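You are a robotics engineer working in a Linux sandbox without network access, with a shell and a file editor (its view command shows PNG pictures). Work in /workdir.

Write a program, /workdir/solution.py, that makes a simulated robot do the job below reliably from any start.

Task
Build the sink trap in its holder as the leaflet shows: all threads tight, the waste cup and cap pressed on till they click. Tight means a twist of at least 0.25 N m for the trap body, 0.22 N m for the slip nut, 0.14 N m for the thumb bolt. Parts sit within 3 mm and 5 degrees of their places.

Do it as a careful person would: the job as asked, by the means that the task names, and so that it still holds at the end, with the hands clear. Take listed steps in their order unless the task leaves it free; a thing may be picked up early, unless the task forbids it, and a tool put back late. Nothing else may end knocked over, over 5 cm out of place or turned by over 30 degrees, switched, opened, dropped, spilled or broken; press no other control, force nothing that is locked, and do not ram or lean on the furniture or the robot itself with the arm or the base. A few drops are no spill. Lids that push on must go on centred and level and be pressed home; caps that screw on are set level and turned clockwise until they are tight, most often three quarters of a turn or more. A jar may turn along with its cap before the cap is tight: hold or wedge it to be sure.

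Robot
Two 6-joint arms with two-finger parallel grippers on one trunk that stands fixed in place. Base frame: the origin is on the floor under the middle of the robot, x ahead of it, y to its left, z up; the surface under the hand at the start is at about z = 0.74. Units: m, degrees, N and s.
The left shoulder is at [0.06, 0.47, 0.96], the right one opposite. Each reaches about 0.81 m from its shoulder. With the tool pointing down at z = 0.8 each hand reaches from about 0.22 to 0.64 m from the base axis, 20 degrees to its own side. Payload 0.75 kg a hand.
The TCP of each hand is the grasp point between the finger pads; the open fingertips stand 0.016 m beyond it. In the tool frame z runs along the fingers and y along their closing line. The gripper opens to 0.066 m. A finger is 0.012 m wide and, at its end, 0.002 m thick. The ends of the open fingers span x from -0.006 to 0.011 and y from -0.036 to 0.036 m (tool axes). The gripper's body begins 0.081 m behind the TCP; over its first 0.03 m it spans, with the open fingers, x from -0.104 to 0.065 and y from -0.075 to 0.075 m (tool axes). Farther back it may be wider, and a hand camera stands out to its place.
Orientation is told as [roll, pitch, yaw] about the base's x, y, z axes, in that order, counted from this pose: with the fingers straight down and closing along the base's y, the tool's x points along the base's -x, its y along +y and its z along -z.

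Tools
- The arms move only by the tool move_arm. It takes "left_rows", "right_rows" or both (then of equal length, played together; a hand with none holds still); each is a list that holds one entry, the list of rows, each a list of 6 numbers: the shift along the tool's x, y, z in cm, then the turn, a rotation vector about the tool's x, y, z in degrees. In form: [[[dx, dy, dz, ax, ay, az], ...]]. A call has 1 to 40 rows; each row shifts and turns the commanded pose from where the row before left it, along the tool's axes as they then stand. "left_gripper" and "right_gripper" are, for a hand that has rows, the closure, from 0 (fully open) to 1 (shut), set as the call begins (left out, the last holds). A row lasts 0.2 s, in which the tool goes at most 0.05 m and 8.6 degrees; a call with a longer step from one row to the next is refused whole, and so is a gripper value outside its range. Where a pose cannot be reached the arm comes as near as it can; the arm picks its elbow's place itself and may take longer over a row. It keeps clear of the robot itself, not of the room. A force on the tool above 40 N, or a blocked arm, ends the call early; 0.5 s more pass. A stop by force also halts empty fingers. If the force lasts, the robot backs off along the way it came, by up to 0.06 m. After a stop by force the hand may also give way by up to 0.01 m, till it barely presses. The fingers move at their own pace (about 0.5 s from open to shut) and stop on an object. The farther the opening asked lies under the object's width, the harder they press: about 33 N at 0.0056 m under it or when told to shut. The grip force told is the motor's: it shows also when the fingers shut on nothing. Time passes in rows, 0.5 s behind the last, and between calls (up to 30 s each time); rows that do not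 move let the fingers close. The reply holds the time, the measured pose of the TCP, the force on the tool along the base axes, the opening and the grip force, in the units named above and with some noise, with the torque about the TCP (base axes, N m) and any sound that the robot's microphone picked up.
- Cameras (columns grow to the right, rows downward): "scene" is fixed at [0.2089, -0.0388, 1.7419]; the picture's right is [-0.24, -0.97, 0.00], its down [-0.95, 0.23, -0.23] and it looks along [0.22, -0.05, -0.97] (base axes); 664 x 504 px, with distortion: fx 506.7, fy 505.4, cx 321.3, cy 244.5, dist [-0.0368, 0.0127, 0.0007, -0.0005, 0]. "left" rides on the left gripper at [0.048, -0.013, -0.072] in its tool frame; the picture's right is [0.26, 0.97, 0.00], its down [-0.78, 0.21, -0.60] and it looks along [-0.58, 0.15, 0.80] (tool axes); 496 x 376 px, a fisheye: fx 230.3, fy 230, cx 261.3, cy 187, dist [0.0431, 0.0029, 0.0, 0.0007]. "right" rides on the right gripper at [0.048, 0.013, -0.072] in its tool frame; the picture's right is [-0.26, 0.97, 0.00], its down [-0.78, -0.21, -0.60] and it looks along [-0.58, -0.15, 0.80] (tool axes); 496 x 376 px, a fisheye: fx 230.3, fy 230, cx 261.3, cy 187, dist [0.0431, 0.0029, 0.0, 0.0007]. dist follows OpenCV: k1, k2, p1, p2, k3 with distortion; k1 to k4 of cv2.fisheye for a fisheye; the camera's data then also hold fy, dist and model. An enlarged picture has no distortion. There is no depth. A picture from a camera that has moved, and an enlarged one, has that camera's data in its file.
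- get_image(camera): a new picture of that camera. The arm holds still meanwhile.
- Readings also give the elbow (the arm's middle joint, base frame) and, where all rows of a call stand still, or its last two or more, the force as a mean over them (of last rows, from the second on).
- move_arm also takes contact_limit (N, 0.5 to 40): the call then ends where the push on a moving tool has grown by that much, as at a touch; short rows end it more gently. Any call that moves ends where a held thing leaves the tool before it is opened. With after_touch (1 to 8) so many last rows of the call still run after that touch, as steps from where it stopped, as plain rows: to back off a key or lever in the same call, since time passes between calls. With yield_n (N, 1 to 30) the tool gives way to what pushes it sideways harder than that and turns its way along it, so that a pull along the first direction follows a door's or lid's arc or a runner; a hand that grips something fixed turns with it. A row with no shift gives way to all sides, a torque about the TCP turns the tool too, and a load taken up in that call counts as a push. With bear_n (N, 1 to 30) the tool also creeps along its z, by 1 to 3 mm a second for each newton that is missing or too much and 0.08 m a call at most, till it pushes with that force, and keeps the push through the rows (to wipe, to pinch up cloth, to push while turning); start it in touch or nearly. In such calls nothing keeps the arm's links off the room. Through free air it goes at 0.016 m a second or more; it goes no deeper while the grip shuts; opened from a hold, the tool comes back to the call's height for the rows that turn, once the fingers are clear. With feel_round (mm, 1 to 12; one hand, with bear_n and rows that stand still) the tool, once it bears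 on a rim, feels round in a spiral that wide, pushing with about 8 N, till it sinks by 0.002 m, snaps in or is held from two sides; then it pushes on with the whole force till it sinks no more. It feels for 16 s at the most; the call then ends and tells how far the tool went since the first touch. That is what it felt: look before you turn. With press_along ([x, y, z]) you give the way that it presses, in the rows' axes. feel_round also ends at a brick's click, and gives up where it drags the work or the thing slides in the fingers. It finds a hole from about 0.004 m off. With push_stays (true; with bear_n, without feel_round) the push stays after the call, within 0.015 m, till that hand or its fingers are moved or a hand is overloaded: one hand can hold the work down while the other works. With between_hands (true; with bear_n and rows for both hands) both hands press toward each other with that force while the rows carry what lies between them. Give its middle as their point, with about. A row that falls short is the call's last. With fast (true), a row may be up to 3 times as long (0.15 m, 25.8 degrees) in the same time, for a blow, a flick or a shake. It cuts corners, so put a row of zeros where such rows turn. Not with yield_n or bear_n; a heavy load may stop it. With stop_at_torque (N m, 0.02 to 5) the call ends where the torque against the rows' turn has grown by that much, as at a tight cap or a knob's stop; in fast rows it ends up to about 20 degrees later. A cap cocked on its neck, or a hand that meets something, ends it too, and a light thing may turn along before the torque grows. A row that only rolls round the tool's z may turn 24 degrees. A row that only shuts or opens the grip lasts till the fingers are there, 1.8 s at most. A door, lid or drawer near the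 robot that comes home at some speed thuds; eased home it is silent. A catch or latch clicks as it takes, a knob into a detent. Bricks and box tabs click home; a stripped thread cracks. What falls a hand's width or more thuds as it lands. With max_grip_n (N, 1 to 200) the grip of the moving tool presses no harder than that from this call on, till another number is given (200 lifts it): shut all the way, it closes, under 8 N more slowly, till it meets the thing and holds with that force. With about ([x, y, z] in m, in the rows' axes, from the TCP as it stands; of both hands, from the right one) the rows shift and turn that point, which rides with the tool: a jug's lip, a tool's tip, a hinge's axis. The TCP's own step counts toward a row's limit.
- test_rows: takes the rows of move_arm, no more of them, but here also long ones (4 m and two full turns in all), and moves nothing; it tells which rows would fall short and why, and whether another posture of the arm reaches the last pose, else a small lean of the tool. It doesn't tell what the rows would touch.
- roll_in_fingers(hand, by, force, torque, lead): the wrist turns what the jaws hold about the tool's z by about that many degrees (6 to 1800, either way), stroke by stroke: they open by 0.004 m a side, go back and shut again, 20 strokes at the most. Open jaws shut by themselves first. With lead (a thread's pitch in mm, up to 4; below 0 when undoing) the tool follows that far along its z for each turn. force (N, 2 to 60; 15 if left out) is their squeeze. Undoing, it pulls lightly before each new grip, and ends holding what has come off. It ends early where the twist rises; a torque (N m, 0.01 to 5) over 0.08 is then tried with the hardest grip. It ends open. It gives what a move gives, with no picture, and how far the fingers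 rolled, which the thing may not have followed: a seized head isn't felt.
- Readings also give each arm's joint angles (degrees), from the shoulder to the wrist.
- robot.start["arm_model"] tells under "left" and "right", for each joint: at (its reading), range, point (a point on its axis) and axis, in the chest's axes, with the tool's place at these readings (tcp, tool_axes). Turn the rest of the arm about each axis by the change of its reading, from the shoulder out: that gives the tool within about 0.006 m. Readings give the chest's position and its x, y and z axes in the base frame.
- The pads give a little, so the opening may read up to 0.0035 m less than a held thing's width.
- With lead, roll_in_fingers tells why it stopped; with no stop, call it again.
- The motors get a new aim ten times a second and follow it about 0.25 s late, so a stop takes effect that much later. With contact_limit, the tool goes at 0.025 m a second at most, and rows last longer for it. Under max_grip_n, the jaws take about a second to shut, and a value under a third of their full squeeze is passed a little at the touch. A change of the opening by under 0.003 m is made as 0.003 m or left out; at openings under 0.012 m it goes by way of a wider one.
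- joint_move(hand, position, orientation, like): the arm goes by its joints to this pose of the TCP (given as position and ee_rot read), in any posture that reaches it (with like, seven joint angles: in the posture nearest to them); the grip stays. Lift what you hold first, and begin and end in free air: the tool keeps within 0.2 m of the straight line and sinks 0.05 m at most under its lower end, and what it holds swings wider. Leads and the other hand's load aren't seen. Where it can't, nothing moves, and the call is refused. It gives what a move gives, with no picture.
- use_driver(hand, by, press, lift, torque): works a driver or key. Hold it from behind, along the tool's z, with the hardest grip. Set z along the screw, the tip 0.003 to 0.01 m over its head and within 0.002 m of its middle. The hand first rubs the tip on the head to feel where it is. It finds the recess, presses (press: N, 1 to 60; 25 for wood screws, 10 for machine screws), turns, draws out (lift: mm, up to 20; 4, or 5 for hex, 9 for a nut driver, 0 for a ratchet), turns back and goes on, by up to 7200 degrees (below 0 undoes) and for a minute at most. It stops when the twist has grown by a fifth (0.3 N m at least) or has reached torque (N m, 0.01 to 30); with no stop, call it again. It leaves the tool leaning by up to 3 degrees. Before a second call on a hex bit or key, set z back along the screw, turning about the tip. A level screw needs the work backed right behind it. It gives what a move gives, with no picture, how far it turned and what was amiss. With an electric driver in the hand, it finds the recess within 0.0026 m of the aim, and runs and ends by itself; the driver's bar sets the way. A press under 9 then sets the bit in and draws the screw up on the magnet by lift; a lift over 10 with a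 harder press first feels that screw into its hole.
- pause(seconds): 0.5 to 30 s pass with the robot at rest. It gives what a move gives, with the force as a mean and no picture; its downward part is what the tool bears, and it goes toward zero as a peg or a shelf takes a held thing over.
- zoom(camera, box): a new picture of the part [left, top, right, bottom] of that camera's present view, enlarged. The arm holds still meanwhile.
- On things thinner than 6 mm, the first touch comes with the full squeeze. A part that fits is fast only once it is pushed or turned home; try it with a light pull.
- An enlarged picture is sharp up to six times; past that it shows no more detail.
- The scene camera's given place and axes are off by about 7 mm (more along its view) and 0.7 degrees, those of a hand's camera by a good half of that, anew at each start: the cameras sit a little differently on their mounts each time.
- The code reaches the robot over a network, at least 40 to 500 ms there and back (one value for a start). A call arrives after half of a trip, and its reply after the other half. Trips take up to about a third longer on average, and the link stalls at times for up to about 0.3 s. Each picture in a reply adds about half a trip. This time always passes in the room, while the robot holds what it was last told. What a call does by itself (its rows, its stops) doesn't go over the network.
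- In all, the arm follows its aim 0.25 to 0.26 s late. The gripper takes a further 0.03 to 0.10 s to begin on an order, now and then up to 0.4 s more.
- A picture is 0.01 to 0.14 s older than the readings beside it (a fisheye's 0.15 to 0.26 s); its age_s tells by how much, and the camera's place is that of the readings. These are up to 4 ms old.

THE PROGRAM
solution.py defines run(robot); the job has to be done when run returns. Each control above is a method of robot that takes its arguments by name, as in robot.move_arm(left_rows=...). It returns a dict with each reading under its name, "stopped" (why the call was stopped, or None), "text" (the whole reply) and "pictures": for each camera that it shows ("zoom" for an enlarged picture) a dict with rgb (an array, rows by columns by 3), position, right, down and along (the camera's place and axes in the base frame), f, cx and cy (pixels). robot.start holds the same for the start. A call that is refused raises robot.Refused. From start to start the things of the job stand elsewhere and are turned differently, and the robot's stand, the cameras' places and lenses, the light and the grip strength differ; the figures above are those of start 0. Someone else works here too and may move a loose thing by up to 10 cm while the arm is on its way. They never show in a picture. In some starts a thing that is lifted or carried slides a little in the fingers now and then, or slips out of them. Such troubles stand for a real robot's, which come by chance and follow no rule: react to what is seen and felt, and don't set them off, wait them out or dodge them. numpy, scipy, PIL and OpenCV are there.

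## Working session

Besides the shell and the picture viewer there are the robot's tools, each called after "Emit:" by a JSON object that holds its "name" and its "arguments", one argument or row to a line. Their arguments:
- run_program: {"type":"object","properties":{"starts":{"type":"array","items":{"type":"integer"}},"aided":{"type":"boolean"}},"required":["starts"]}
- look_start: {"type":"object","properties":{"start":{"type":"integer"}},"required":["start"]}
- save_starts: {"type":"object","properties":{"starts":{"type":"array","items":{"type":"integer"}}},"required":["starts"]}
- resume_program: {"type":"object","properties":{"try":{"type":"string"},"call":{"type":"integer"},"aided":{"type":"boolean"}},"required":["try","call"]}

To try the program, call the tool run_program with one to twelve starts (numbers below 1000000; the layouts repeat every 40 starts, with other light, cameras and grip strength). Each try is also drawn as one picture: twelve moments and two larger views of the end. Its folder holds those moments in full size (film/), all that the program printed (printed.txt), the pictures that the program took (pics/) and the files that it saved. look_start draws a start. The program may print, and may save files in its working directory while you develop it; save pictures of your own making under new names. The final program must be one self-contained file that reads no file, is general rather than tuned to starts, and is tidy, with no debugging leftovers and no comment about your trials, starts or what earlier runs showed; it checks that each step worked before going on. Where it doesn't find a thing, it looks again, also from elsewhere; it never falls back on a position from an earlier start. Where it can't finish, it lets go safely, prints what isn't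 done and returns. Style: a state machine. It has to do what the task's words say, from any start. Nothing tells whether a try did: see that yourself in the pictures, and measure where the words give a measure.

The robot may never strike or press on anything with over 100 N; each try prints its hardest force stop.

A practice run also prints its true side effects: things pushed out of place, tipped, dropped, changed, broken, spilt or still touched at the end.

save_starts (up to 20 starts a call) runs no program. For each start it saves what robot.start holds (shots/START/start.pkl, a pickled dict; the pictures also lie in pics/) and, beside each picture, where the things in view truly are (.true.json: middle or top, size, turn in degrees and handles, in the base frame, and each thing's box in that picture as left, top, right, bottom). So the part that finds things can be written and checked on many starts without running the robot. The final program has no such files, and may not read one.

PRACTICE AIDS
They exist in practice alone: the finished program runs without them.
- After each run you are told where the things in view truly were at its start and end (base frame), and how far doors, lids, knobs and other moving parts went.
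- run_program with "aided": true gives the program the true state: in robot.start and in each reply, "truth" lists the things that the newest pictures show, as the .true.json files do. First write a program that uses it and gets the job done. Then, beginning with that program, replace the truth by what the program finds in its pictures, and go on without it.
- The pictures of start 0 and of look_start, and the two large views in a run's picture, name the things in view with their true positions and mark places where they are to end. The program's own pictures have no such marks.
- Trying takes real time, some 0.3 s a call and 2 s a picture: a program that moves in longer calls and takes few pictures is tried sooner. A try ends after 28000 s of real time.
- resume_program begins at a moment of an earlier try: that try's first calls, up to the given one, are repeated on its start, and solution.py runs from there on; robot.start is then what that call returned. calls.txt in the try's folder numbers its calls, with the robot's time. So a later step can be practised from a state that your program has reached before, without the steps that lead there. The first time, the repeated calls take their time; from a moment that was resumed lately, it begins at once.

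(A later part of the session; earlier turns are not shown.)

Emit:
{"name": "run_program", "arguments": {
  "starts": [0]
}}

```text
start 0: the program ran to its end; ended at 1 s after 4 calls; force stops 0; side effects: none; picture: runs/003_start0/film.png
truly, at the start (base frame, m): sediment cup middle [0.553, 0.01, 0.776], turned -90.0 degrees; sealing ring middle [0.458, 0.01, 0.757], turned -90.0 degrees; dip tube middle [0.344, -0.081, 0.795], turned 86.0 degrees; red washer middle [0.345, -0.011, 0.751], turned -49.0 degrees; sealing ring middle [0.458, -0.24, 0.757], turned -90.0 degrees; waste strainer middle [0.533, -0.368, 0.756], turned 129.0 degrees; trap body middle [0.526, 0.102, 0.776], turned 51.0 degrees; slip nut middle [0.34, -0.161, 0.758], turned 0.0 degrees; waste cup middle [0.553, -0.24, 0.768], turned -90.0 degrees; thumb bolt middle [0.318, 0.16, 0.75], turned 129.0 degrees; waste cap middle [0.363, -0.291, 0.755], turned 10.0 degrees; blue work board middle [0.468, -0.115, 0.751], turned -90.0 degrees; trap holder middle [0.503, -0.115, 0.762], turned -90.0 degrees
truly, at the end (base frame, m): sediment cup middle [0.553, 0.01, 0.776], turned -90.0 degrees; sealing ring middle [0.458, 0.01, 0.757], turned -90.0 degrees; dip tube middle [0.344, -0.081, 0.795], turned 86.0 degrees; red washer middle [0.345, -0.011, 0.751], turned -49.0 degrees; sealing ring middle [0.458, -0.24, 0.757], turned -90.0 degrees; waste strainer middle [0.533, -0.368, 0.756], turned 129.0 degrees; trap body middle [0.526, 0.102, 0.776], turned 51.0 degrees; slip nut middle [0.34, -0.161, 0.758], turned 0.0 degrees; waste cup middle [0.553, -0.24, 0.768], turned -90.0 degrees; thumb bolt middle [0.318, 0.16, 0.75], turned 129.0 degrees; waste cap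 middle [0.363, -0.291, 0.755], turned 10.0 degrees; blue work board middle [0.468, -0.115, 0.751], turned -90.0 degrees; trap holder middle [0.503, -0.115, 0.762], turned -90.0 degrees
5.46 times; it has an f, cx and cy of its own
{'position': array([ 0.2089, -0.0388,  1.7419]), 'right': array([-0.2358, -0.9718,  0.    ]), 'down': array([-0.9462,  0.2296, -0.2281]), 'along': array([ 0.2216, -0.0538, -0.9736]), 'f': 2765.8, 'cx': 752.5, 'cy': 1353.3, 'age_s': 0.096, 'rgb': (504, 664, 3)}
5.06 times; it has an f, cx and cy of its own
{'position': array([ 0.2089, -0.0388,  1.7419]), 'right': array([-0.2358, -0.9718,  0.    ]), 'down': array([-0.9462,  0.2296, -0.2281]), 'along': array([ 0.2216, -0.0538, -0.9736]), 'f': 2561.4, 'cx': 108.4, 'cy': 1271.7, 'age_s': 0.067, 'rgb': (504, 664, 3)}
5.50 times; it has an f, cx and cy of its own
{'position': array([ 0.2089, -0.0388,  1.7419]), 'right': array([-0.2358, -0.9718,  0.    ]), 'down': array([-0.9462,  0.2296, -0.2281]), 'along': array([ 0.2216, -0.0538, -0.9736]), 'f': 2786.5, 'cx': 670.9, 'cy': 969.7, 'age_s': 0.104, 'rgb': (504, 664, 3)}
5.49 times; it has an f, cx and cy of its own
{'position': array([ 0.2089, -0.0388,  1.7419]), 'right': array([-0.2358, -0.9718,  0.    ]), 'down': array([-0.9462,  0.2296, -0.2281]), 'along': array([ 0.2216, -0.0538, -0.9736]), 'f': 2782.6, 'cx': 62.3, 'cy': 1080.1, 'age_s': 0.064, 'rgb': (504, 664, 3)}
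['Refused', '__class__', '__delattr__', '__dict__', '__dir__', '__doc__', '__eq__', '__firstlineno__', '__format__', '__ge__', '__getattr__', '__getattribute__', '__getstate__', '__gt__', '__hash__', '__init__', '__init_subclass__', '__le__', '__lt__', '__module__', '__ne__', '__new__', '__reduce__', '__reduce_ex__', '__repr__', '__setattr__', '__sizeof__', '__static_attributes__', '__str__', '__subclasshook__', '__weakref__', '_answer', '_n', 'start']
```

```bash
cd /workdir; ls -R runs/003_start0; cat runs/003_start0/calls.txt; cat > mont.py <<'E'
import sys
from PIL import Image, ImageDraw
def mont(files,out,cols=2,scale=1.0,label=True):
    ims=[Image.open(f).convert('RGB') for f in files]
    ims=[m.resize((int(m.width*scale),int(m.height*scale)),Image.LANCZOS) for m in ims]
    W=max(m.width for m in ims);H=max(m.height for m in ims)
    rows=(len(ims)+cols-1)//cols
    o=Image.new('RGB',(W*cols,H*rows))
    for i,m in enumerate(ims):
        o.paste(m,((i%cols)*W,(i//cols)*H))
        if label: ImageDraw.Draw(o).text(((i%cols)*W+3,(i//cols)*H+3),files[i].split('/')[-1],fill=(255,255,0))
    o.save(out)
if __name__=='__main__':
    mont(sys.argv[3:],'/tmp/m.png',int(sys.argv[1]),float(sys.argv[2]))
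E
python3 mont.py 2 1.4 runs/003_start0/pics/*zoom*.png
```

```text
runs/003_start0:
calls.txt
film
film.png
pics
printed.txt
solution.py

runs/003_start0/film:
00_0s.png
01_0s.png
02_0s.png
03_0s.png
04_0s.png
05_0s.png
06_1s.png
07_1s.png
08_1s.png
09_1s.png
10_1s.png
11_1s.png

runs/003_start0/pics:
000_left.json
000_left.png
000_right.json
000_right.png
000_scene.json
000_scene.png
001_zoom.json
001_zoom.png
002_zoom.json
002_zoom.png
003_zoom.json
003_zoom.png
004_zoom.json
004_zoom.png
1 0.1 s zoom
2 0.2 s zoom
3 0.4 s zoom
4 0.6 s zoom
```

View /tmp/m.png

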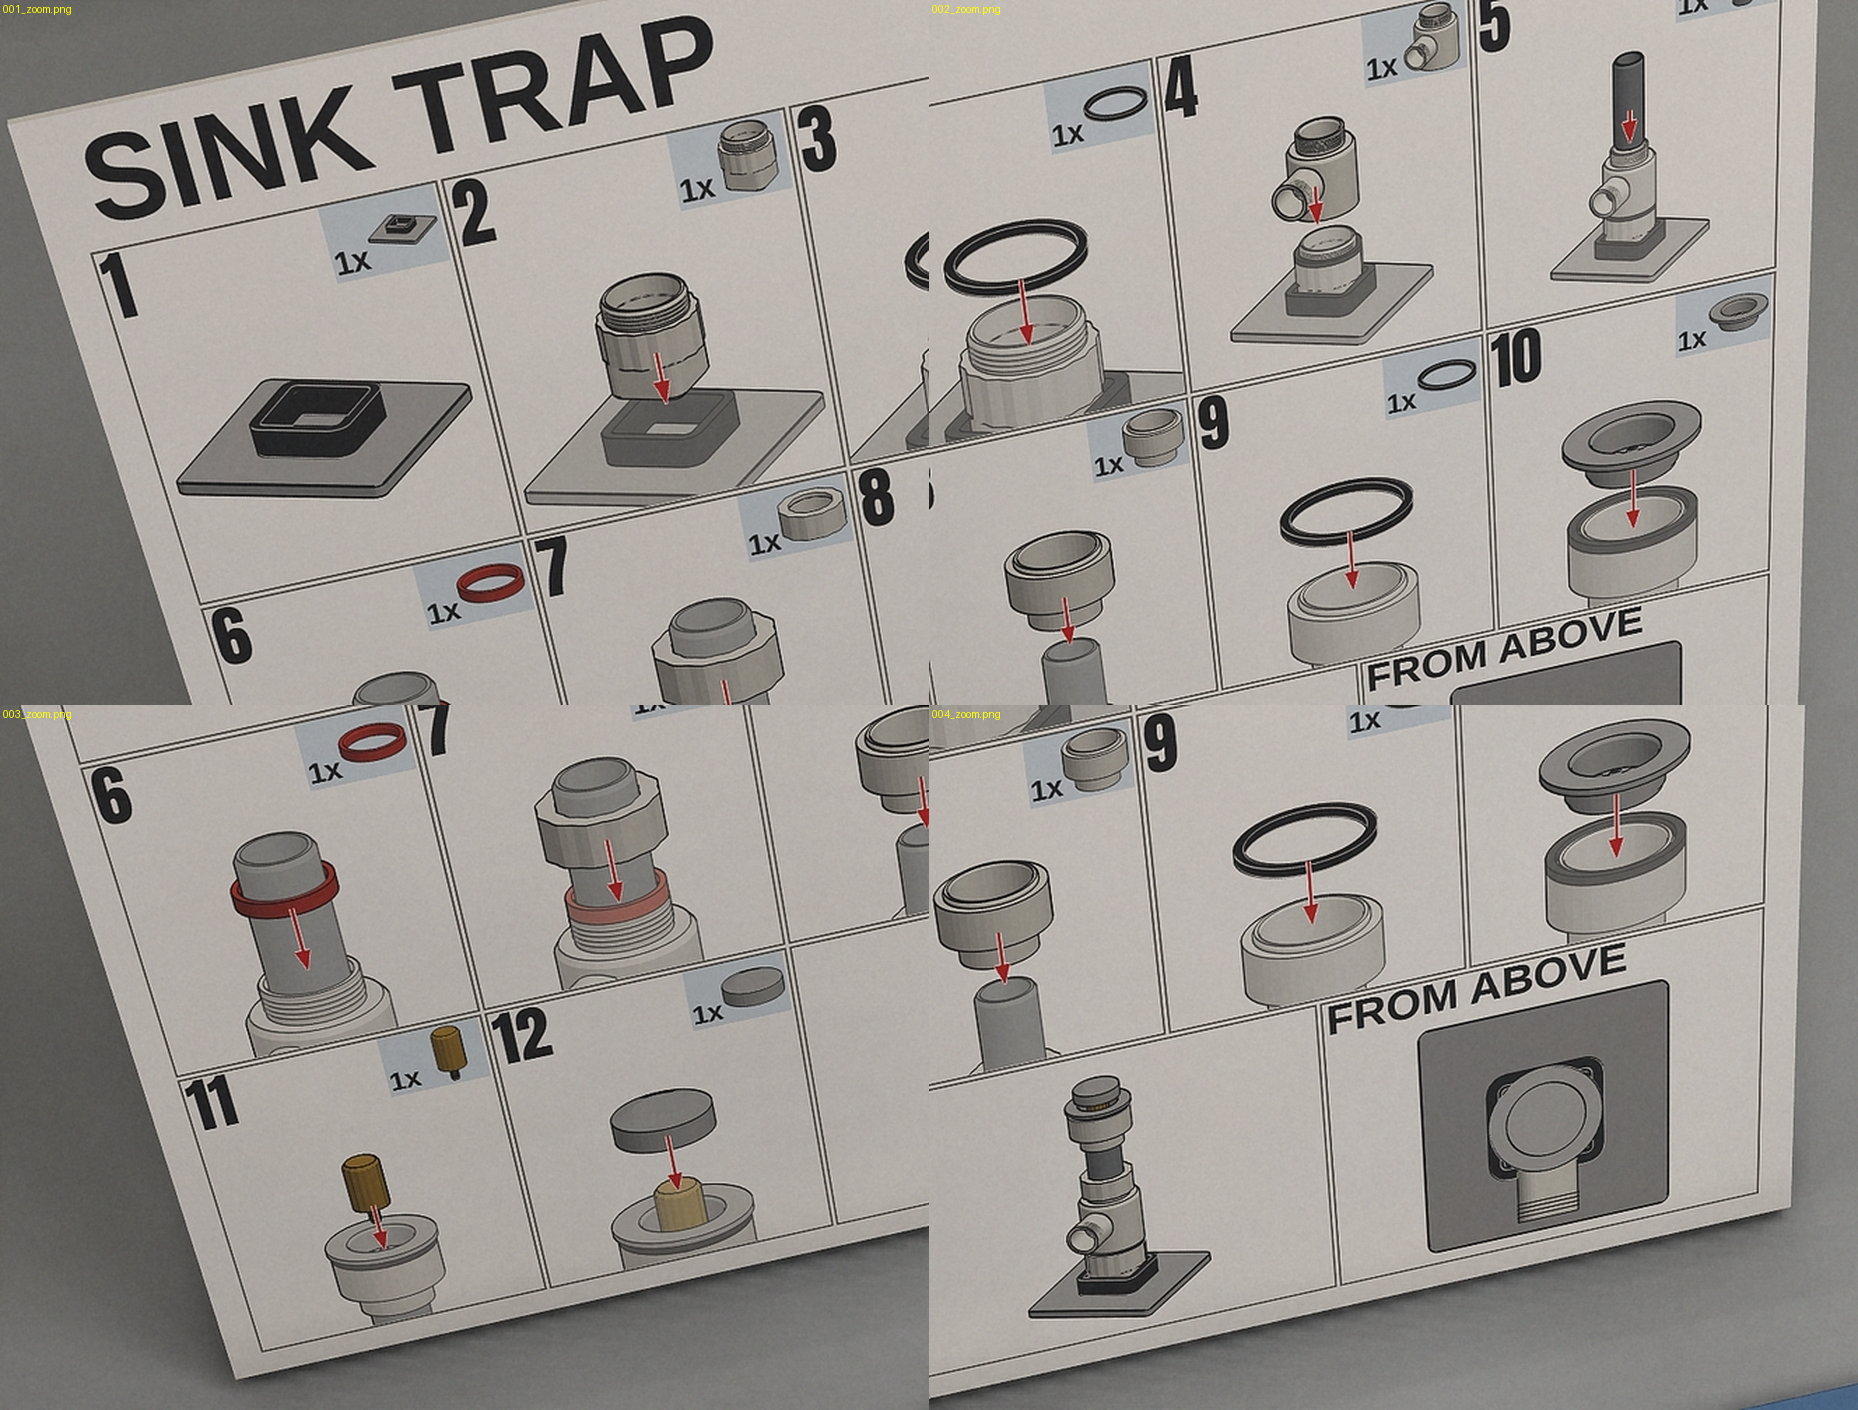

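```bash
cd /workdir; cat > solution.py <<'E'
import numpy as np
from PIL import Image
def run(robot):
    r=robot.move_arm(left_rows=[[[0,2.5,-1,0,0,0]]*12], right_rows=[[[0,-1,0,0,0,0]]*12])
    print(r['text']); print(r.keys()); print(r.get('truth'))
    r=robot.get_image(camera='scene')
    print(r['text'])
    for i,b in enumerate([[190,170,300,253],[270,165,380,248],[360,145,470,228],[280,240,390,323],[375,195,485,278],[180,270,290,353]]):
        r=robot.zoom(camera='scene',box=b)
E
```

```text
(no output)
```

Emit:
{"name": "run_program", "arguments": {
  "starts": [0],
  "aided": true
}}

```text
start 0: the program ran to its end; ended at 4 s after 8 calls; force stops 0; side effects: none; picture: runs/004_start0/film.png
truly, at the start (base frame, m): sediment cup middle [0.553, 0.01, 0.776], turned -90.0 degrees; sealing ring middle [0.458, 0.01, 0.757], turned -90.0 degrees; dip tube middle [0.344, -0.081, 0.795], turned 86.0 degrees; red washer middle [0.345, -0.011, 0.751], turned -49.0 degrees; sealing ring middle [0.458, -0.24, 0.757], turned -90.0 degrees; waste strainer middle [0.533, -0.368, 0.756], turned 129.0 degrees; trap body middle [0.526, 0.102, 0.776], turned 51.0 degrees; slip nut middle [0.34, -0.161, 0.758], turned 0.0 degrees; waste cup middle [0.553, -0.24, 0.768], turned -90.0 degrees; thumb bolt middle [0.318, 0.16, 0.75], turned 129.0 degrees; waste cap middle [0.363, -0.291, 0.755], turned 10.0 degrees; blue work board middle [0.468, -0.115, 0.751], turned -90.0 degrees; trap holder middle [0.503, -0.115, 0.762], turned -90.0 degrees
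truly, at the end (base frame, m): sediment cup middle [0.553, 0.01, 0.776], turned -90.0 degrees; sealing ring middle [0.458, 0.01, 0.757], turned -90.0 degrees; dip tube middle [0.344, -0.081, 0.795], turned 86.0 degrees; red washer middle [0.345, -0.011, 0.751], turned -49.0 degrees; sealing ring middle [0.458, -0.24, 0.757], turned -90.0 degrees; waste strainer middle [0.533, -0.368, 0.756], turned 129.0 degrees; trap body middle [0.526, 0.102, 0.776], turned 51.0 degrees; slip nut middle [0.34, -0.161, 0.758], turned 0.0 degrees; waste cup middle [0.553, -0.24, 0.768], turned -90.0 degrees; thumb bolt middle [0.318, 0.16, 0.75], turned 129.0 degrees; waste cap middle [0.363, -0.291, 0.755], turned 10.0 degrees
[5.6, -2.0, 0.0, 93.3, -0.2, 90.1, 5.5]
right_elbow: [0.1091, -0.4648, 1.262]
left joints allow a turn about the tool's z of: [190.0, -150.0]
right joints allow a turn about the tool's z of: [170.0, -180.0]
chest position: [-0.0, -0.0, 0.9601]
chest axes: [[1.0, 0.0, 0.0], [0.0, 1.0, 0.0], [0.0, 0.0, 1.0]]
dict_keys(['stopped', 'text', 'clock', 'left_position', 'left_ee_rot', 'left_ft_force', 'left_ft_torque', 'left_width', 'left_grip_force', 'left_joint angles', 'left_elbow', 'right_position', 'right_ee_rot', 'right_ft_force', 'right_ft_torque', 'right_width', 'right_grip_force', 'right_joint angles', 'right_elbow', "left joints allow a turn about the tool's z of", "right joints allow a turn about the tool's z of", 'chest position', 'chest axes', 'truth', 'pictures'])
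[{'name': 'sediment cup', 'centre': [0.553, 0.01, 0.776], 'size': [0.056, 0.056, 0.056], 'yaw': -90.0, 'tilt': 0, 'foot_top_z': [0.748, 0.804]}, {'name': 'sealing ring', 'centre': [0.458, 0.01, 0.757], 'size': [0.056, 0.056, 0.004], 'yaw': -90.0, 'tilt': 0, 'foot_top_z': [0.755, 0.759]}, {'name': 'dip tube', 'centre': [0.344, -0.081, 0.795], 'size': [0.031, 0.031, 0.095], 'yaw': 86.0, 'tilt': 0, 'foot_top_z': [0.748, 0.843]}, {'name': 'red washer', 'centre': [0.345, -0.011, 0.751], 'size': [0.039, 0.039, 0.007], 'yaw': -49.0, 'tilt': 0, 'foot_top_z': [0.748, 0.755]}, {'name': 'sealing ring', 'centre': [0.458, -0.24, 0.757], 'size': [0.056, 0.056, 0.004], 'yaw': -90.0, 'tilt': 0, 'foot_top_z': [0.755, 0.759]}, {'name': 'waste strainer', 'centre': [0.533, -0.368, 0.756], 'size': [0.059, 0.059, 0.017], 'yaw': 129.0, 'tilt': 0, 'foot_top_z': [0.748, 0.765]}, {'name': 'trap body', 'centre': [0.526, 0.102, 0.776], 'size': [0.056, 0.086, 0.068], 'yaw': 51.0, 'tilt': 90, 'foot_top_z': [0.748, 0.804]}, {'name': 'slip nut', 'centre': [0.34, -0.161, 0.758], 'size': [0.048, 0.048, 0.02], 'yaw': 0.0, 'tilt': 0, 'foot_top_z': [0.748, 0.768]}, {'name': 'waste cup', 'centre': [0.553, -0.24, 0.768], 'size': [0.056, 0.056, 0.041], 'yaw': -90.0, 'tilt': 0, 'foot_top_z': [0.748, 0.789]}, {'name': 'thumb bolt', 'centre': [0.318, 0.16, 0.75], 'size': [0.02, 0.02, 0.042], 'yaw': 129.0, 'tilt': 90, 'foot_top_z': [0.736, 0.764]}, {'name': 'waste cap', 'centre': [0.363, -0.291, 0.755], 'size': [0.042, 0.042, 0.014], 'yaw': 10.0, 'tilt': 0, 'foot_top_z': [0.748, 0.762]}, {'name': 'trap holder', 'centre': [0.503, -0.115, 0.762], 'size': [0.13, 0.13, 0.028], 'yaw': -90.0, 'tilt': 0, 'foot_top_z': [0.748, 0.776]}]
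taken
```

```bash
cd /workdir; head -30 runs/004_start0/printed.txt | cut -c1-300; python3 mont.py 3 1 runs/004_start0/pics/*zoom*.png
```

```text
clock: 3.0
left_position: [0.3553, 0.3361, 1.0792]
left_ee_rot: [0.2, 0.9, 0.0]
left_ft_force: [3.9, -1.8, 1.2]
left_ft_torque: [0.0, -0.15, -0.02]
left_width: 0.0659
left_grip_force: 0.0
left_joint angles: [24.3, -6.0, 0.0, 93.2, 0.2, 93.7, 24.2]
left_elbow: [0.085, 0.4589, 1.2652]
right_position: [0.4022, -0.4368, 1.0555]
right_ee_rot: [-0.3, 1.4, 0.1]
right_ft_force: [4.8, 1.2, 2.5]
right_ft_torque: [-0.02, 0.12, 0.0]
right_width: 0.0659
right_grip_force: 0.1
right_joint angles: [5.6, -2.0, 0.0, 93.3, -0.2, 90.1, 5.5]
right_elbow: [0.1091, -0.4648, 1.262]
left joints allow a turn about the tool's z of: [190.0, -150.0]
right joints allow a turn about the tool's z of: [170.0, -180.0]
chest position: [-0.0, -0.0, 0.9601]
chest axes: [[1.0, 0.0, 0.0], [0.0, 1.0, 0.0], [0.0, 0.0, 1.0]]
dict_keys(['stopped', 'text', 'clock', 'left_position', 'left_ee_rot', 'left_ft_force', 'left_ft_torque', 'left_width', 'left_grip_force', 'left_joint angles', 'left_elbow', 'right_position', 'right_ee_rot', 'right_ft_force', 'right_ft_torque', 'right_width', 'right_grip_force', 'right_joint angles'
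[{'name': 'sediment cup', 'centre': [0.553, 0.01, 0.776], 'size': [0.056, 0.056, 0.056], 'yaw': -90.0, 'tilt': 0, 'foot_top_z': [0.748, 0.804]}, {'name': 'sealing ring', 'centre': [0.458, 0.01, 0.757], 'size': [0.056, 0.056, 0.004], 'yaw': -90.0, 'tilt': 0, 'foot_top_z': [0.755, 0.759]}, {'name': 'd
taken
```

View /tmp/m.png

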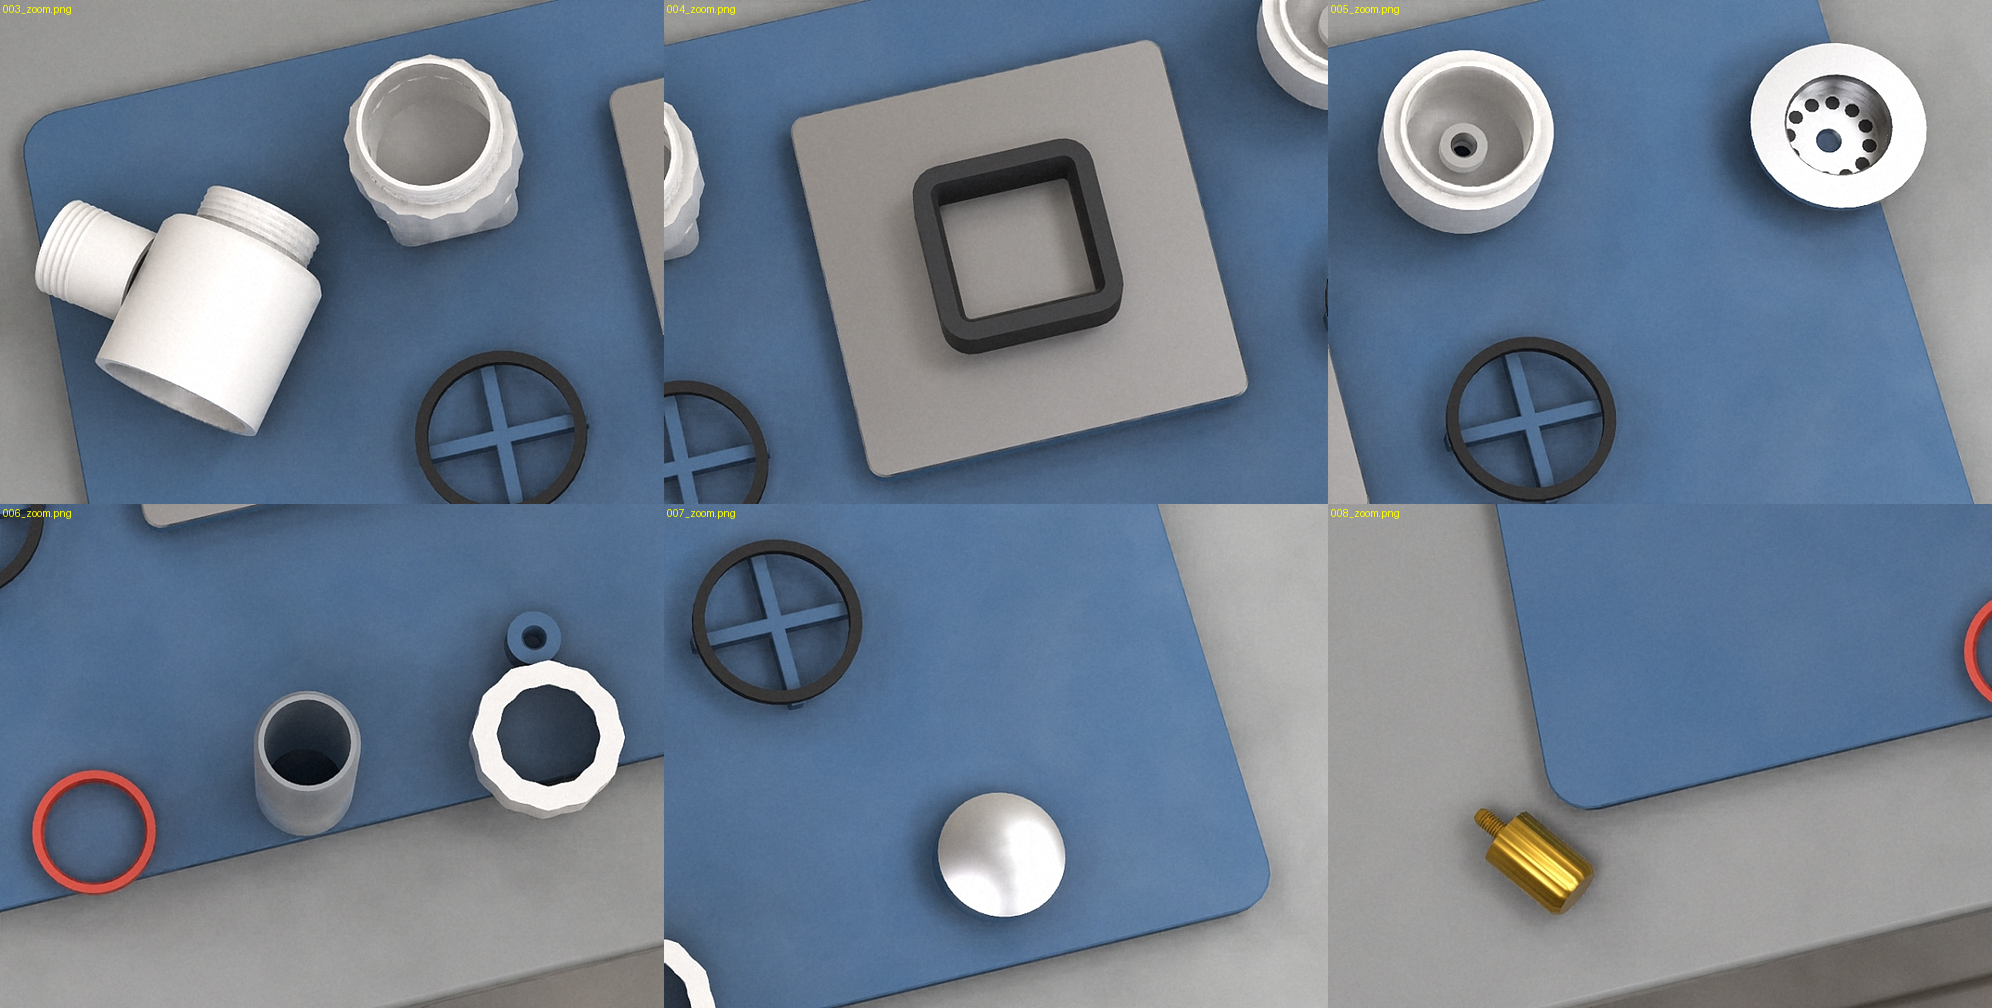

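View /workdir/runs/004_start0/film.png

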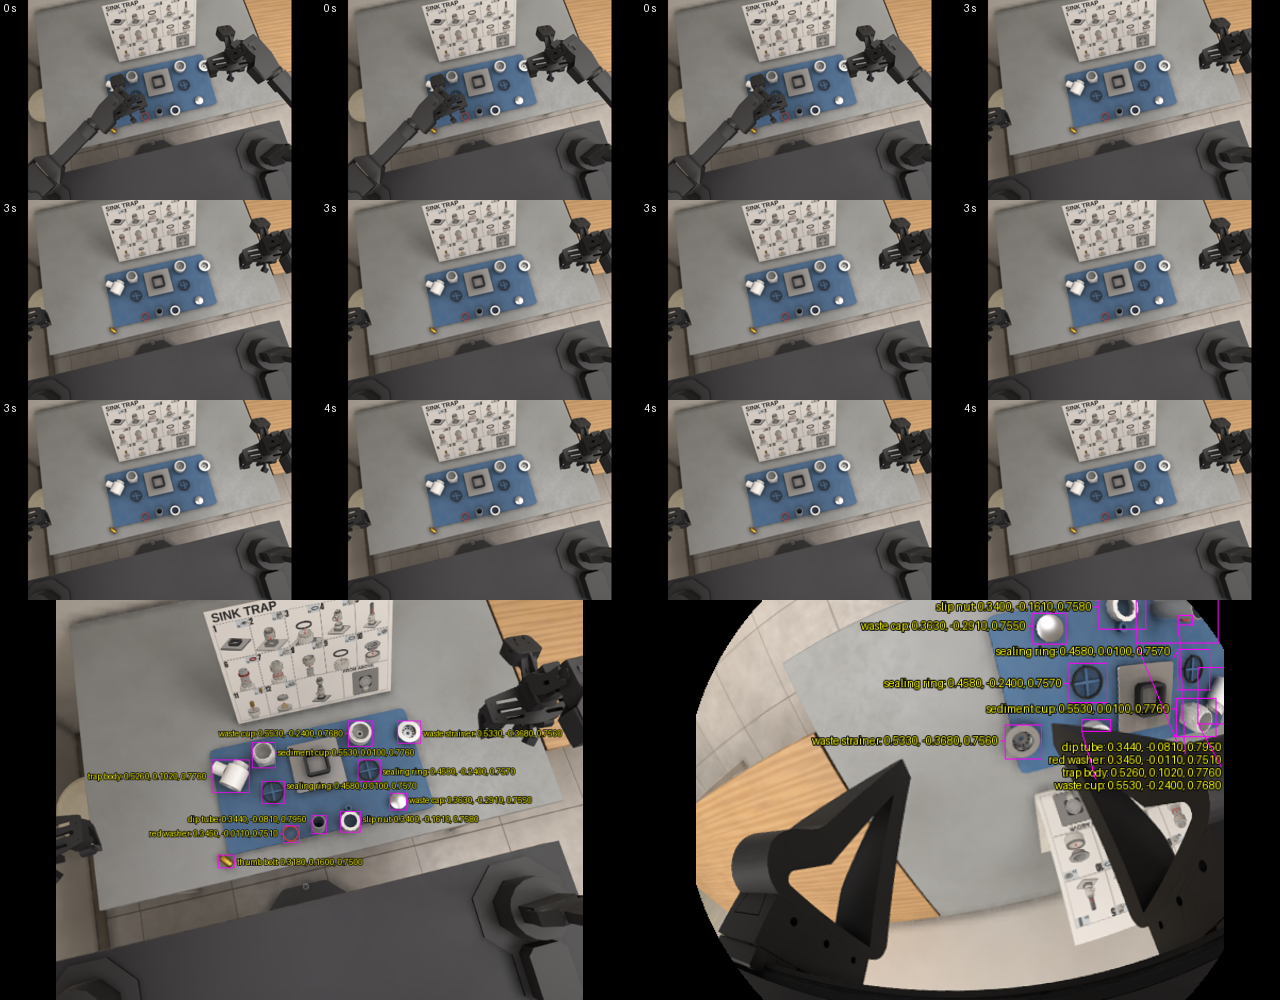

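```bash
cd /workdir; cat > tab2.py <<'E'
import pickle,numpy as np
T=pickle.load(open('T.pkl','rb'))
np.set_printoptions(precision=3,suppress=True,linewidth=250)
for s in range(40):
    S=pickle.load(open(f'shots/{s}/start.pkl','rb'))
    cp=np.array(S['chest position']);A=np.array(S['chest axes'])
    sh={h:cp+A.T@np.array(S['arm_model'][h]['point'][1]) for h in ['left','right']}
    H=np.array(T[s]['trap holder']['centre'])
    p=S['pictures']['scene']
    d={n:[round(float(np.linalg.norm((np.array(T[s][n]['centre'])-sh[h])[:2])),2) for h in sh] for n in ['trap holder','trap body','sediment cup','waste cup']}
    print(s,sh['left'],'ok' if np.allclose(A,np.eye(3)) else A,*d.values(),'cam',p['position'],round(p['f']),p['rgb'].shape[:2],S['pictures']['left']['rgb'].shape[:2],round(S['pictures']['left']['f']),S['left_width'])
E
python3 tab2.py
```

```text
0 [0.06 0.47 0.96] ok [0.73, 0.57] [0.59, 0.74] [0.67, 0.69] [0.86, 0.54] cam [ 0.209 -0.039  1.742] 507 (504, 664) (376, 496) 230 0.0659
1 [0.06 0.47 0.96] ok [0.66, 0.64] [0.53, 0.82] [0.61, 0.76] [0.78, 0.59] cam [ 0.204 -0.234  1.68 ] 580 (504, 664) (376, 496) 230 0.066
2 [0.06 0.47 0.96] ok [0.69, 0.67] [0.59, 0.86] [0.65, 0.79] [0.82, 0.64] cam [ 0.282 -0.007  1.753] 564 (504, 664) (376, 496) 230 0.0661
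3 [0.06 0.47 0.96] [[ 1.  0.  0.]
 [-0.  1.  0.]
 [ 0.  0.  1.]] [0.69, 0.6] [0.57, 0.79] [0.64, 0.72] [0.82, 0.57] cam [0.259 0.221 1.663] 508 (504, 664) (376, 496) 230 0.0661
4 [0.06 0.47 0.96] ok [0.66, 0.64] [0.55, 0.83] [0.61, 0.76] [0.78, 0.59] cam [-0.055  0.098  2.012] 663 (504, 664) (376, 496) 230 0.0659
5 [0.06 0.47 0.96] ok [0.66, 0.64] [0.6, 0.93] [0.61, 0.76] [0.79, 0.61] cam [ 0.253 -0.198  1.688] 573 (504, 664) (376, 496) 230 0.0661
6 [0.06 0.47 0.96] ok [0.66, 0.56] [0.52, 0.78] [0.58, 0.69] [0.79, 0.52] cam [ 0.175 -0.029  1.701] 608 (504, 664) (376, 496) 230 0.0659
7 [0.06 0.47 0.96] [[ 1.  0.  0.]
 [-0.  1.  0.]
 [ 0.  0.  1.]] [0.71, 0.53] [0.54, 0.75] [0.61, 0.67] [0.84, 0.5] cam [-0.154  0.314  1.338] 642 (504, 664) (376, 496) 230 0.066
8 [0.06 0.47 0.96] ok [0.59, 0.64] [0.48, 0.84] [0.54, 0.77] [0.71, 0.58] cam [0.16  0.601 1.477] 663 (504, 664) (376, 496) 230 0.0659
9 [0.06 0.47 0.96] [[ 1.  0.  0.]
 [-0.  1.  0.]
 [ 0.  0.  1.]] [0.66, 0.56] [0.51, 0.79] [0.6, 0.69] [0.8, 0.52] cam [ 0.189 -0.08   1.758] 577 (504, 664) (376, 496) 230 0.0659
10 [0.06 0.47 0.96] ok [0.66, 0.56] [0.52, 0.75] [0.6, 0.69] [0.79, 0.52] cam [ 0.022 -0.164  1.692] 562 (504, 664) (376, 496) 230 0.0659
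11 [0.06 0.47 0.96] ok [0.62, 0.67] [0.51, 0.89] [0.58, 0.8] [0.73, 0.61] cam [0.081 0.155 2.035] 663 (504, 664) (376, 496) 230 0.0659
12 [0.06 0.47 0.96] ok [0.62, 0.6] [0.48, 0.8] [0.57, 0.73] [0.75, 0.55] cam [0.184 0.183 1.698] 508 (504, 664) (376, 496) 230 0.0659
13 [0.06 0.47 0.96] ok [0.66, 0.64] [0.55, 0.88] [0.59, 0.78] [0.79, 0.6] cam [0.192 0.189 1.75 ] 651 (504, 664) (376, 496) 230 0.0659
14 [0.06 0.47 0.96] ok [0.73, 0.57] [0.6, 0.79] [0.67, 0.69] [0.86, 0.54] cam [ 0.205 -0.323  1.757] 561 (504, 664) (376, 496) 230 0.066
15 [0.06 0.47 0.96] ok [0.66, 0.56] [0.52, 0.78] [0.6, 0.69] [0.81, 0.54] cam [ 0.205 -0.043  1.737] 660 (504, 664) (376, 496) 230 0.066
16 [0.06 0.47 0.96] [[ 1.  0.  0.]
 [-0.  1.  0.]
 [ 0.  0.  1.]] [0.69, 0.6] [0.59, 0.85] [0.63, 0.74] [0.86, 0.54] cam [ 0.041 -0.185  2.053] 663 (504, 664) (376, 496) 230 0.0659
17 [0.06 0.47 0.96] [[ 1.  0.  0.]
 [-0.  1.  0.]
 [ 0.  0.  1.]] [0.66, 0.56] [0.54, 0.81] [0.6, 0.69] [0.79, 0.52] cam [ 0.156 -0.063  1.737] 542 (504, 664) (376, 496) 230 0.0659
18 [0.06 0.47 0.96] ok [0.66, 0.63] [0.53, 0.88] [0.6, 0.79] [0.84, 0.57] cam [ 0.255 -1.011  1.492] 663 (504, 664) (376, 496) 230 0.066
19 [0.06 0.47 0.96] [[ 1.  0.  0.]
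 [-0.  1.  0.]
 [ 0.  0.  1.]] [0.73, 0.57] [0.58, 0.76] [0.67, 0.69] [0.86, 0.54] cam [ 0.231 -0.052  1.768] 598 (504, 664) (376, 496) 230 0.066
20 [0.06 0.47 0.96] ok [0.66, 0.56] [0.52, 0.79] [0.59, 0.68] [0.82, 0.54] cam [ 0.02  -0.177  1.703] 588 (504, 664) (376, 496) 230 0.066
21 [0.06 0.47 0.96] [[ 1.  0.  0.]
 [-0.  1.  0.]
 [ 0.  0.  1.]] [0.66, 0.63] [0.55, 0.84] [0.61, 0.76] [0.78, 0.59] cam [0.21  0.662 1.393] 663 (504, 664) (376, 496) 230 0.0659
22 [0.06 0.47 0.96] ok [0.66, 0.56] [0.51, 0.82] [0.57, 0.72] [0.8, 0.52] cam [ 0.081 -0.728  1.338] 650 (504, 664) (376, 496) 230 0.066
23 [0.06 0.47 0.96] ok [0.73, 0.57] [0.58, 0.79] [0.66, 0.68] [0.88, 0.56] cam [ 0.079 -0.249  2.071] 663 (504, 664) (376, 496) 230 0.066
24 [0.06 0.47 0.96] ok [0.66, 0.64] [0.61, 0.9] [0.61, 0.76] [0.82, 0.6] cam [ 0.239 -0.148  1.737] 613 (504, 664) (376, 496) 230 0.0661
25 [0.06 0.47 0.96] [[ 1.  0.  0.]
 [-0.  1.  0.]
 [ 0.  0.  1.]] [0.73, 0.57] [0.57, 0.8] [0.7, 0.71] [0.86, 0.54] cam [0.221 0.051 1.78 ] 597 (504, 664) (376, 496) 230 0.066
26 [0.06 0.47 0.96] ok [0.66, 0.71] [0.57, 0.9] [0.62, 0.82] [0.83, 0.64] cam [ 0.133 -0.311  2.059] 663 (504, 664) (376, 496) 230 0.066
27 [0.06 0.47 0.96] ok [0.75, 0.5] [0.58, 0.68] [0.68, 0.62] [0.9, 0.47] cam [ 0.106 -0.303  1.66 ] 634 (504, 664) (376, 496) 230 0.066
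28 [0.06 0.47 0.96] [[ 1.  0.  0.]
 [-0.  1.  0.]
 [ 0.  0.  1.]] [0.66, 0.63] [0.52, 0.81] [0.61, 0.76] [0.8, 0.57] cam [ 0.044 -0.153  2.062] 663 (504, 664) (376, 496) 230 0.0659
29 [0.06 0.47 0.96] ok [0.66, 0.64] [0.53, 0.86] [0.61, 0.76] [0.78, 0.59] cam [0.228 0.075 1.754] 530 (504, 664) (376, 496) 230 0.066
30 [0.06 0.47 0.96] ok [0.66, 0.64] [0.64, 0.93] [0.61, 0.76] [0.78, 0.58] cam [ 0.238 -0.276  1.696] 486 (504, 664) (376, 496) 230 0.0661
31 [0.06 0.47 0.96] ok [0.77, 0.61] [0.62, 0.83] [0.69, 0.72] [0.89, 0.59] cam [0.403 0.643 1.327] 566 (504, 664) (376, 496) 230 0.066
32 [0.06 0.47 0.96] [[ 1.  0.  0.]
 [-0.  1.  0.]
 [ 0.  0.  1.]] [0.69, 0.6] [0.57, 0.79] [0.65, 0.73] [0.82, 0.57] cam [0.247 0.094 1.711] 475 (504, 664) (376, 496) 230 0.066
33 [0.06 0.47 0.96] ok [0.66, 0.63] [0.6, 0.8] [0.62, 0.92] [0.78, 0.59] cam [0.222 0.139 1.708] 457 (504, 664) (376, 496) 230 0.066
34 [0.06 0.47 0.96] ok [0.62, 0.6] [0.49, 0.78] [0.59, 0.74] [0.75, 0.55] cam [ 0.23  -0.066  1.736] 511 (504, 664) (376, 496) 230 0.066
35 [0.06 0.47 0.96] ok [0.66, 0.56] [0.5, 0.83] [0.6, 0.69] [0.79, 0.52] cam [0.183 0.277 1.692] 582 (504, 664) (376, 496) 230 0.066
36 [0.06 0.47 0.96] ok [0.73, 0.57] [0.6, 0.75] [0.67, 0.69] [0.86, 0.54] cam [ 0.118 -0.28   1.689] 600 (504, 664) (376, 496) 230 0.066
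37 [0.06 0.47 0.96] [[ 1.  0.  0.]
 [-0.  1.  0.]
 [ 0.  0.  1.]] [0.66, 0.64] [0.57, 0.85] [0.61, 0.76] [0.8, 0.55] cam [-0.035 -0.124  2.025] 663 (504, 664) (376, 496) 230 0.0659
38 [0.06 0.47 0.96] ok [0.62, 0.6] [0.49, 0.8] [0.57, 0.73] [0.75, 0.55] cam [ 0.051 -0.232  2.041] 663 (504, 664) (376, 496) 230 0.0661
39 [0.06 0.47 0.96] [[ 1.  0.  0.]
 [-0.  1.  0.]
 [ 0.  0.  1.]] [0.73, 0.57] [0.6, 0.74] [0.67, 0.69] [0.91, 0.55] cam [ 0.081 -0.458  2.041] 663 (504, 664) (376, 496) 230 0.066
```

```bash
cd /workdir; ls runs/004_start0/pics; cat runs/004_start0/calls.txt
mkdir -p dev; cat > dev/x0.py <<'E'
import numpy as np, pickle, time, os, sys
def run(robot):
    log=[]
    def mv(**k):
        t=time.time(); r=robot.move_arm(**k); log.append((k,{a:b for a,b in r.items() if a!='pictures'},list(r['pictures']),time.time()-t)); return r
    Z=[0]*6
    for i in range(3): mv(right_rows=[[Z]])
    for ax in range(3):
        for d in [1,1,1,1,1,1,-1,-1,-1,-1,-1,-1,-1,-1,-1,-1]:
            row=list(Z); row[ax]=0.1*d
            mv(right_rows=[[row]])
    for i in range(3):
        r=robot.pause(seconds=5); log.append(('pause',{a:b for a,b in r.items() if a!='pictures'},[],0))
    try:
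        r=robot.test_rows(right_rows=[[[-40,0,0,0,0,0]]]); print(r['text'], r.keys())
    except Exception as e: print(e)
    t=time.time(); r=robot.get_image(camera='right'); print('img',time.time()-t)
    for b in ([0,0,496,376],[124,94,372,282],[300,200,400,275]):
        t=time.time(); r=robot.zoom(camera='right',box=b); print(time.time()-t,r['text'],{k:(v if k!='rgb' else v.shape) for k,v in r['pictures']['zoom'].items()})
    print(os.getcwd(), os.cpu_count())
    pickle.dump(log,open('log.pkl','wb'))
E
cp dev/x0.py solution.py
```

```text
000_left.json
000_left.png
000_right.json
000_right.png
000_scene.json
000_scene.png
002_scene.json
002_scene.png
003_zoom.json
003_zoom.png
004_zoom.json
004_zoom.png
005_zoom.json
005_zoom.png
006_zoom.json
006_zoom.png
007_zoom.json
007_zoom.png
008_zoom.json
008_zoom.png
1 3.0 s move_arm
2 3.1 s get_image
3 3.3 s zoom
4 3.4 s zoom
5 3.6 s zoom
6 3.8 s zoom
7 3.9 s zoom
8 4.1 s zoom
```

Emit:
{"name": "run_program", "arguments": {
  "starts": [0]
}}

```text
start 0: the program ran to its end; ended at 59 s after 59 calls; force stops 0; side effects: none; picture: runs/005_start0/film.png
truly, at the start (base frame, m): sediment cup middle [0.553, 0.01, 0.776], turned -90.0 degrees; sealing ring middle [0.458, 0.01, 0.757], turned -90.0 degrees; dip tube middle [0.344, -0.081, 0.795], turned 86.0 degrees; red washer middle [0.345, -0.011, 0.751], turned -49.0 degrees; sealing ring middle [0.458, -0.24, 0.757], turned -90.0 degrees; waste strainer middle [0.533, -0.368, 0.756], turned 129.0 degrees; trap body middle [0.526, 0.102, 0.776], turned 51.0 degrees; slip nut middle [0.34, -0.161, 0.758], turned 0.0 degrees; waste cup middle [0.553, -0.24, 0.768], turned -90.0 degrees; thumb bolt middle [0.318, 0.16, 0.75], turned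 129.0 degrees; waste cap middle [0.363, -0.291, 0.755], turned 10.0 degrees; blue work board middle [0.468, -0.115, 0.751], turned -90.0 degrees; trap holder middle [0.503, -0.115, 0.762], turned -90.0 degrees
truly, at the end (base frame, m): sediment cup middle [0.553, 0.01, 0.776], turned -90.0 degrees; sealing ring middle [0.458, 0.01, 0.757], turned -90.0 degrees; dip tube middle [0.344, -0.081, 0.795], turned 86.0 degrees; red washer middle [0.345, -0.011, 0.751], turned -49.0 degrees; sealing ring middle [0.458, -0.24, 0.757], turned -90.0 degrees; waste strainer middle [0.533, -0.368, 0.756], turned 129.0 degrees; trap body middle [0.526, 0.102, 0.776], turned 51.0 degrees; slip nut middle [0.34, -0.161, 0.758], turned 0.0 degrees; waste cup middle [0.553, -0.24, 0.768], turned -90.0 degrees; thumb bolt middle [0.318, 0.16, 0.75], turned 129.0 degrees; waste cap middle [0.363, -0.291, 0.755], turned 10.0 degrees; blue work board middle [0.468, -0.115, 0.751], turned -90.0 degrees; trap holder middle [0.503, -0.115, 0.762], turned -90.0 degrees
right hand would fall short: row 1 (row 1: the arm is stretched; short by 0.244 m and 0.0 degrees; no clear posture reaches the last pose from here) dict_keys(['stopped', 'text', 'right hand would fall short', 'pictures'])
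img 0.8053622245788574
0.7882413864135742 0.50 times; it has an f, cx and cy of its own {'position': array([ 0.3556, -0.3097,  1.137 ]), 'right': array([ 0.258 ,  0.9661, -0.0057]), 'down': array([ 0.7784, -0.2044,  0.5935]), 'along': array([ 0.5723, -0.1576, -0.8048]), 'f': 115.6, 'cx': 247.8, 'cy': 247.8, 'age_s': 0.223, 'rgb': (496, 496, 3)}
0.8321003913879395 1.72 times; it has an f, cx and cy of its own {'position': array([ 0.3556, -0.3097,  1.137 ]), 'right': array([ 0.258 ,  0.9661, -0.0057]), 'down': array([ 0.7784, -0.2044,  0.5935]), 'along': array([ 0.5723, -0.1576, -0.8048]), 'f': 396.7, 'cx': 279.7, 'cy': 245.5, 'age_s': 0.25, 'rgb': (496, 496, 3)}
0.6879138946533203 4.00 times; it has an f, cx and cy of its own {'position': array([ 0.3556, -0.3097,  1.137 ]), 'right': array([ 0.258 ,  0.9661, -0.0057]), 'down': array([ 0.7784, -0.2044,  0.5935]), 'along': array([ 0.5723, -0.1576, -0.8048]), 'f': 920.6, 'cx': -156.1, 'cy': 14.6, 'age_s': 0.254, 'rgb': (496, 496, 3)}
/workdir/runs/005_start0 2
```

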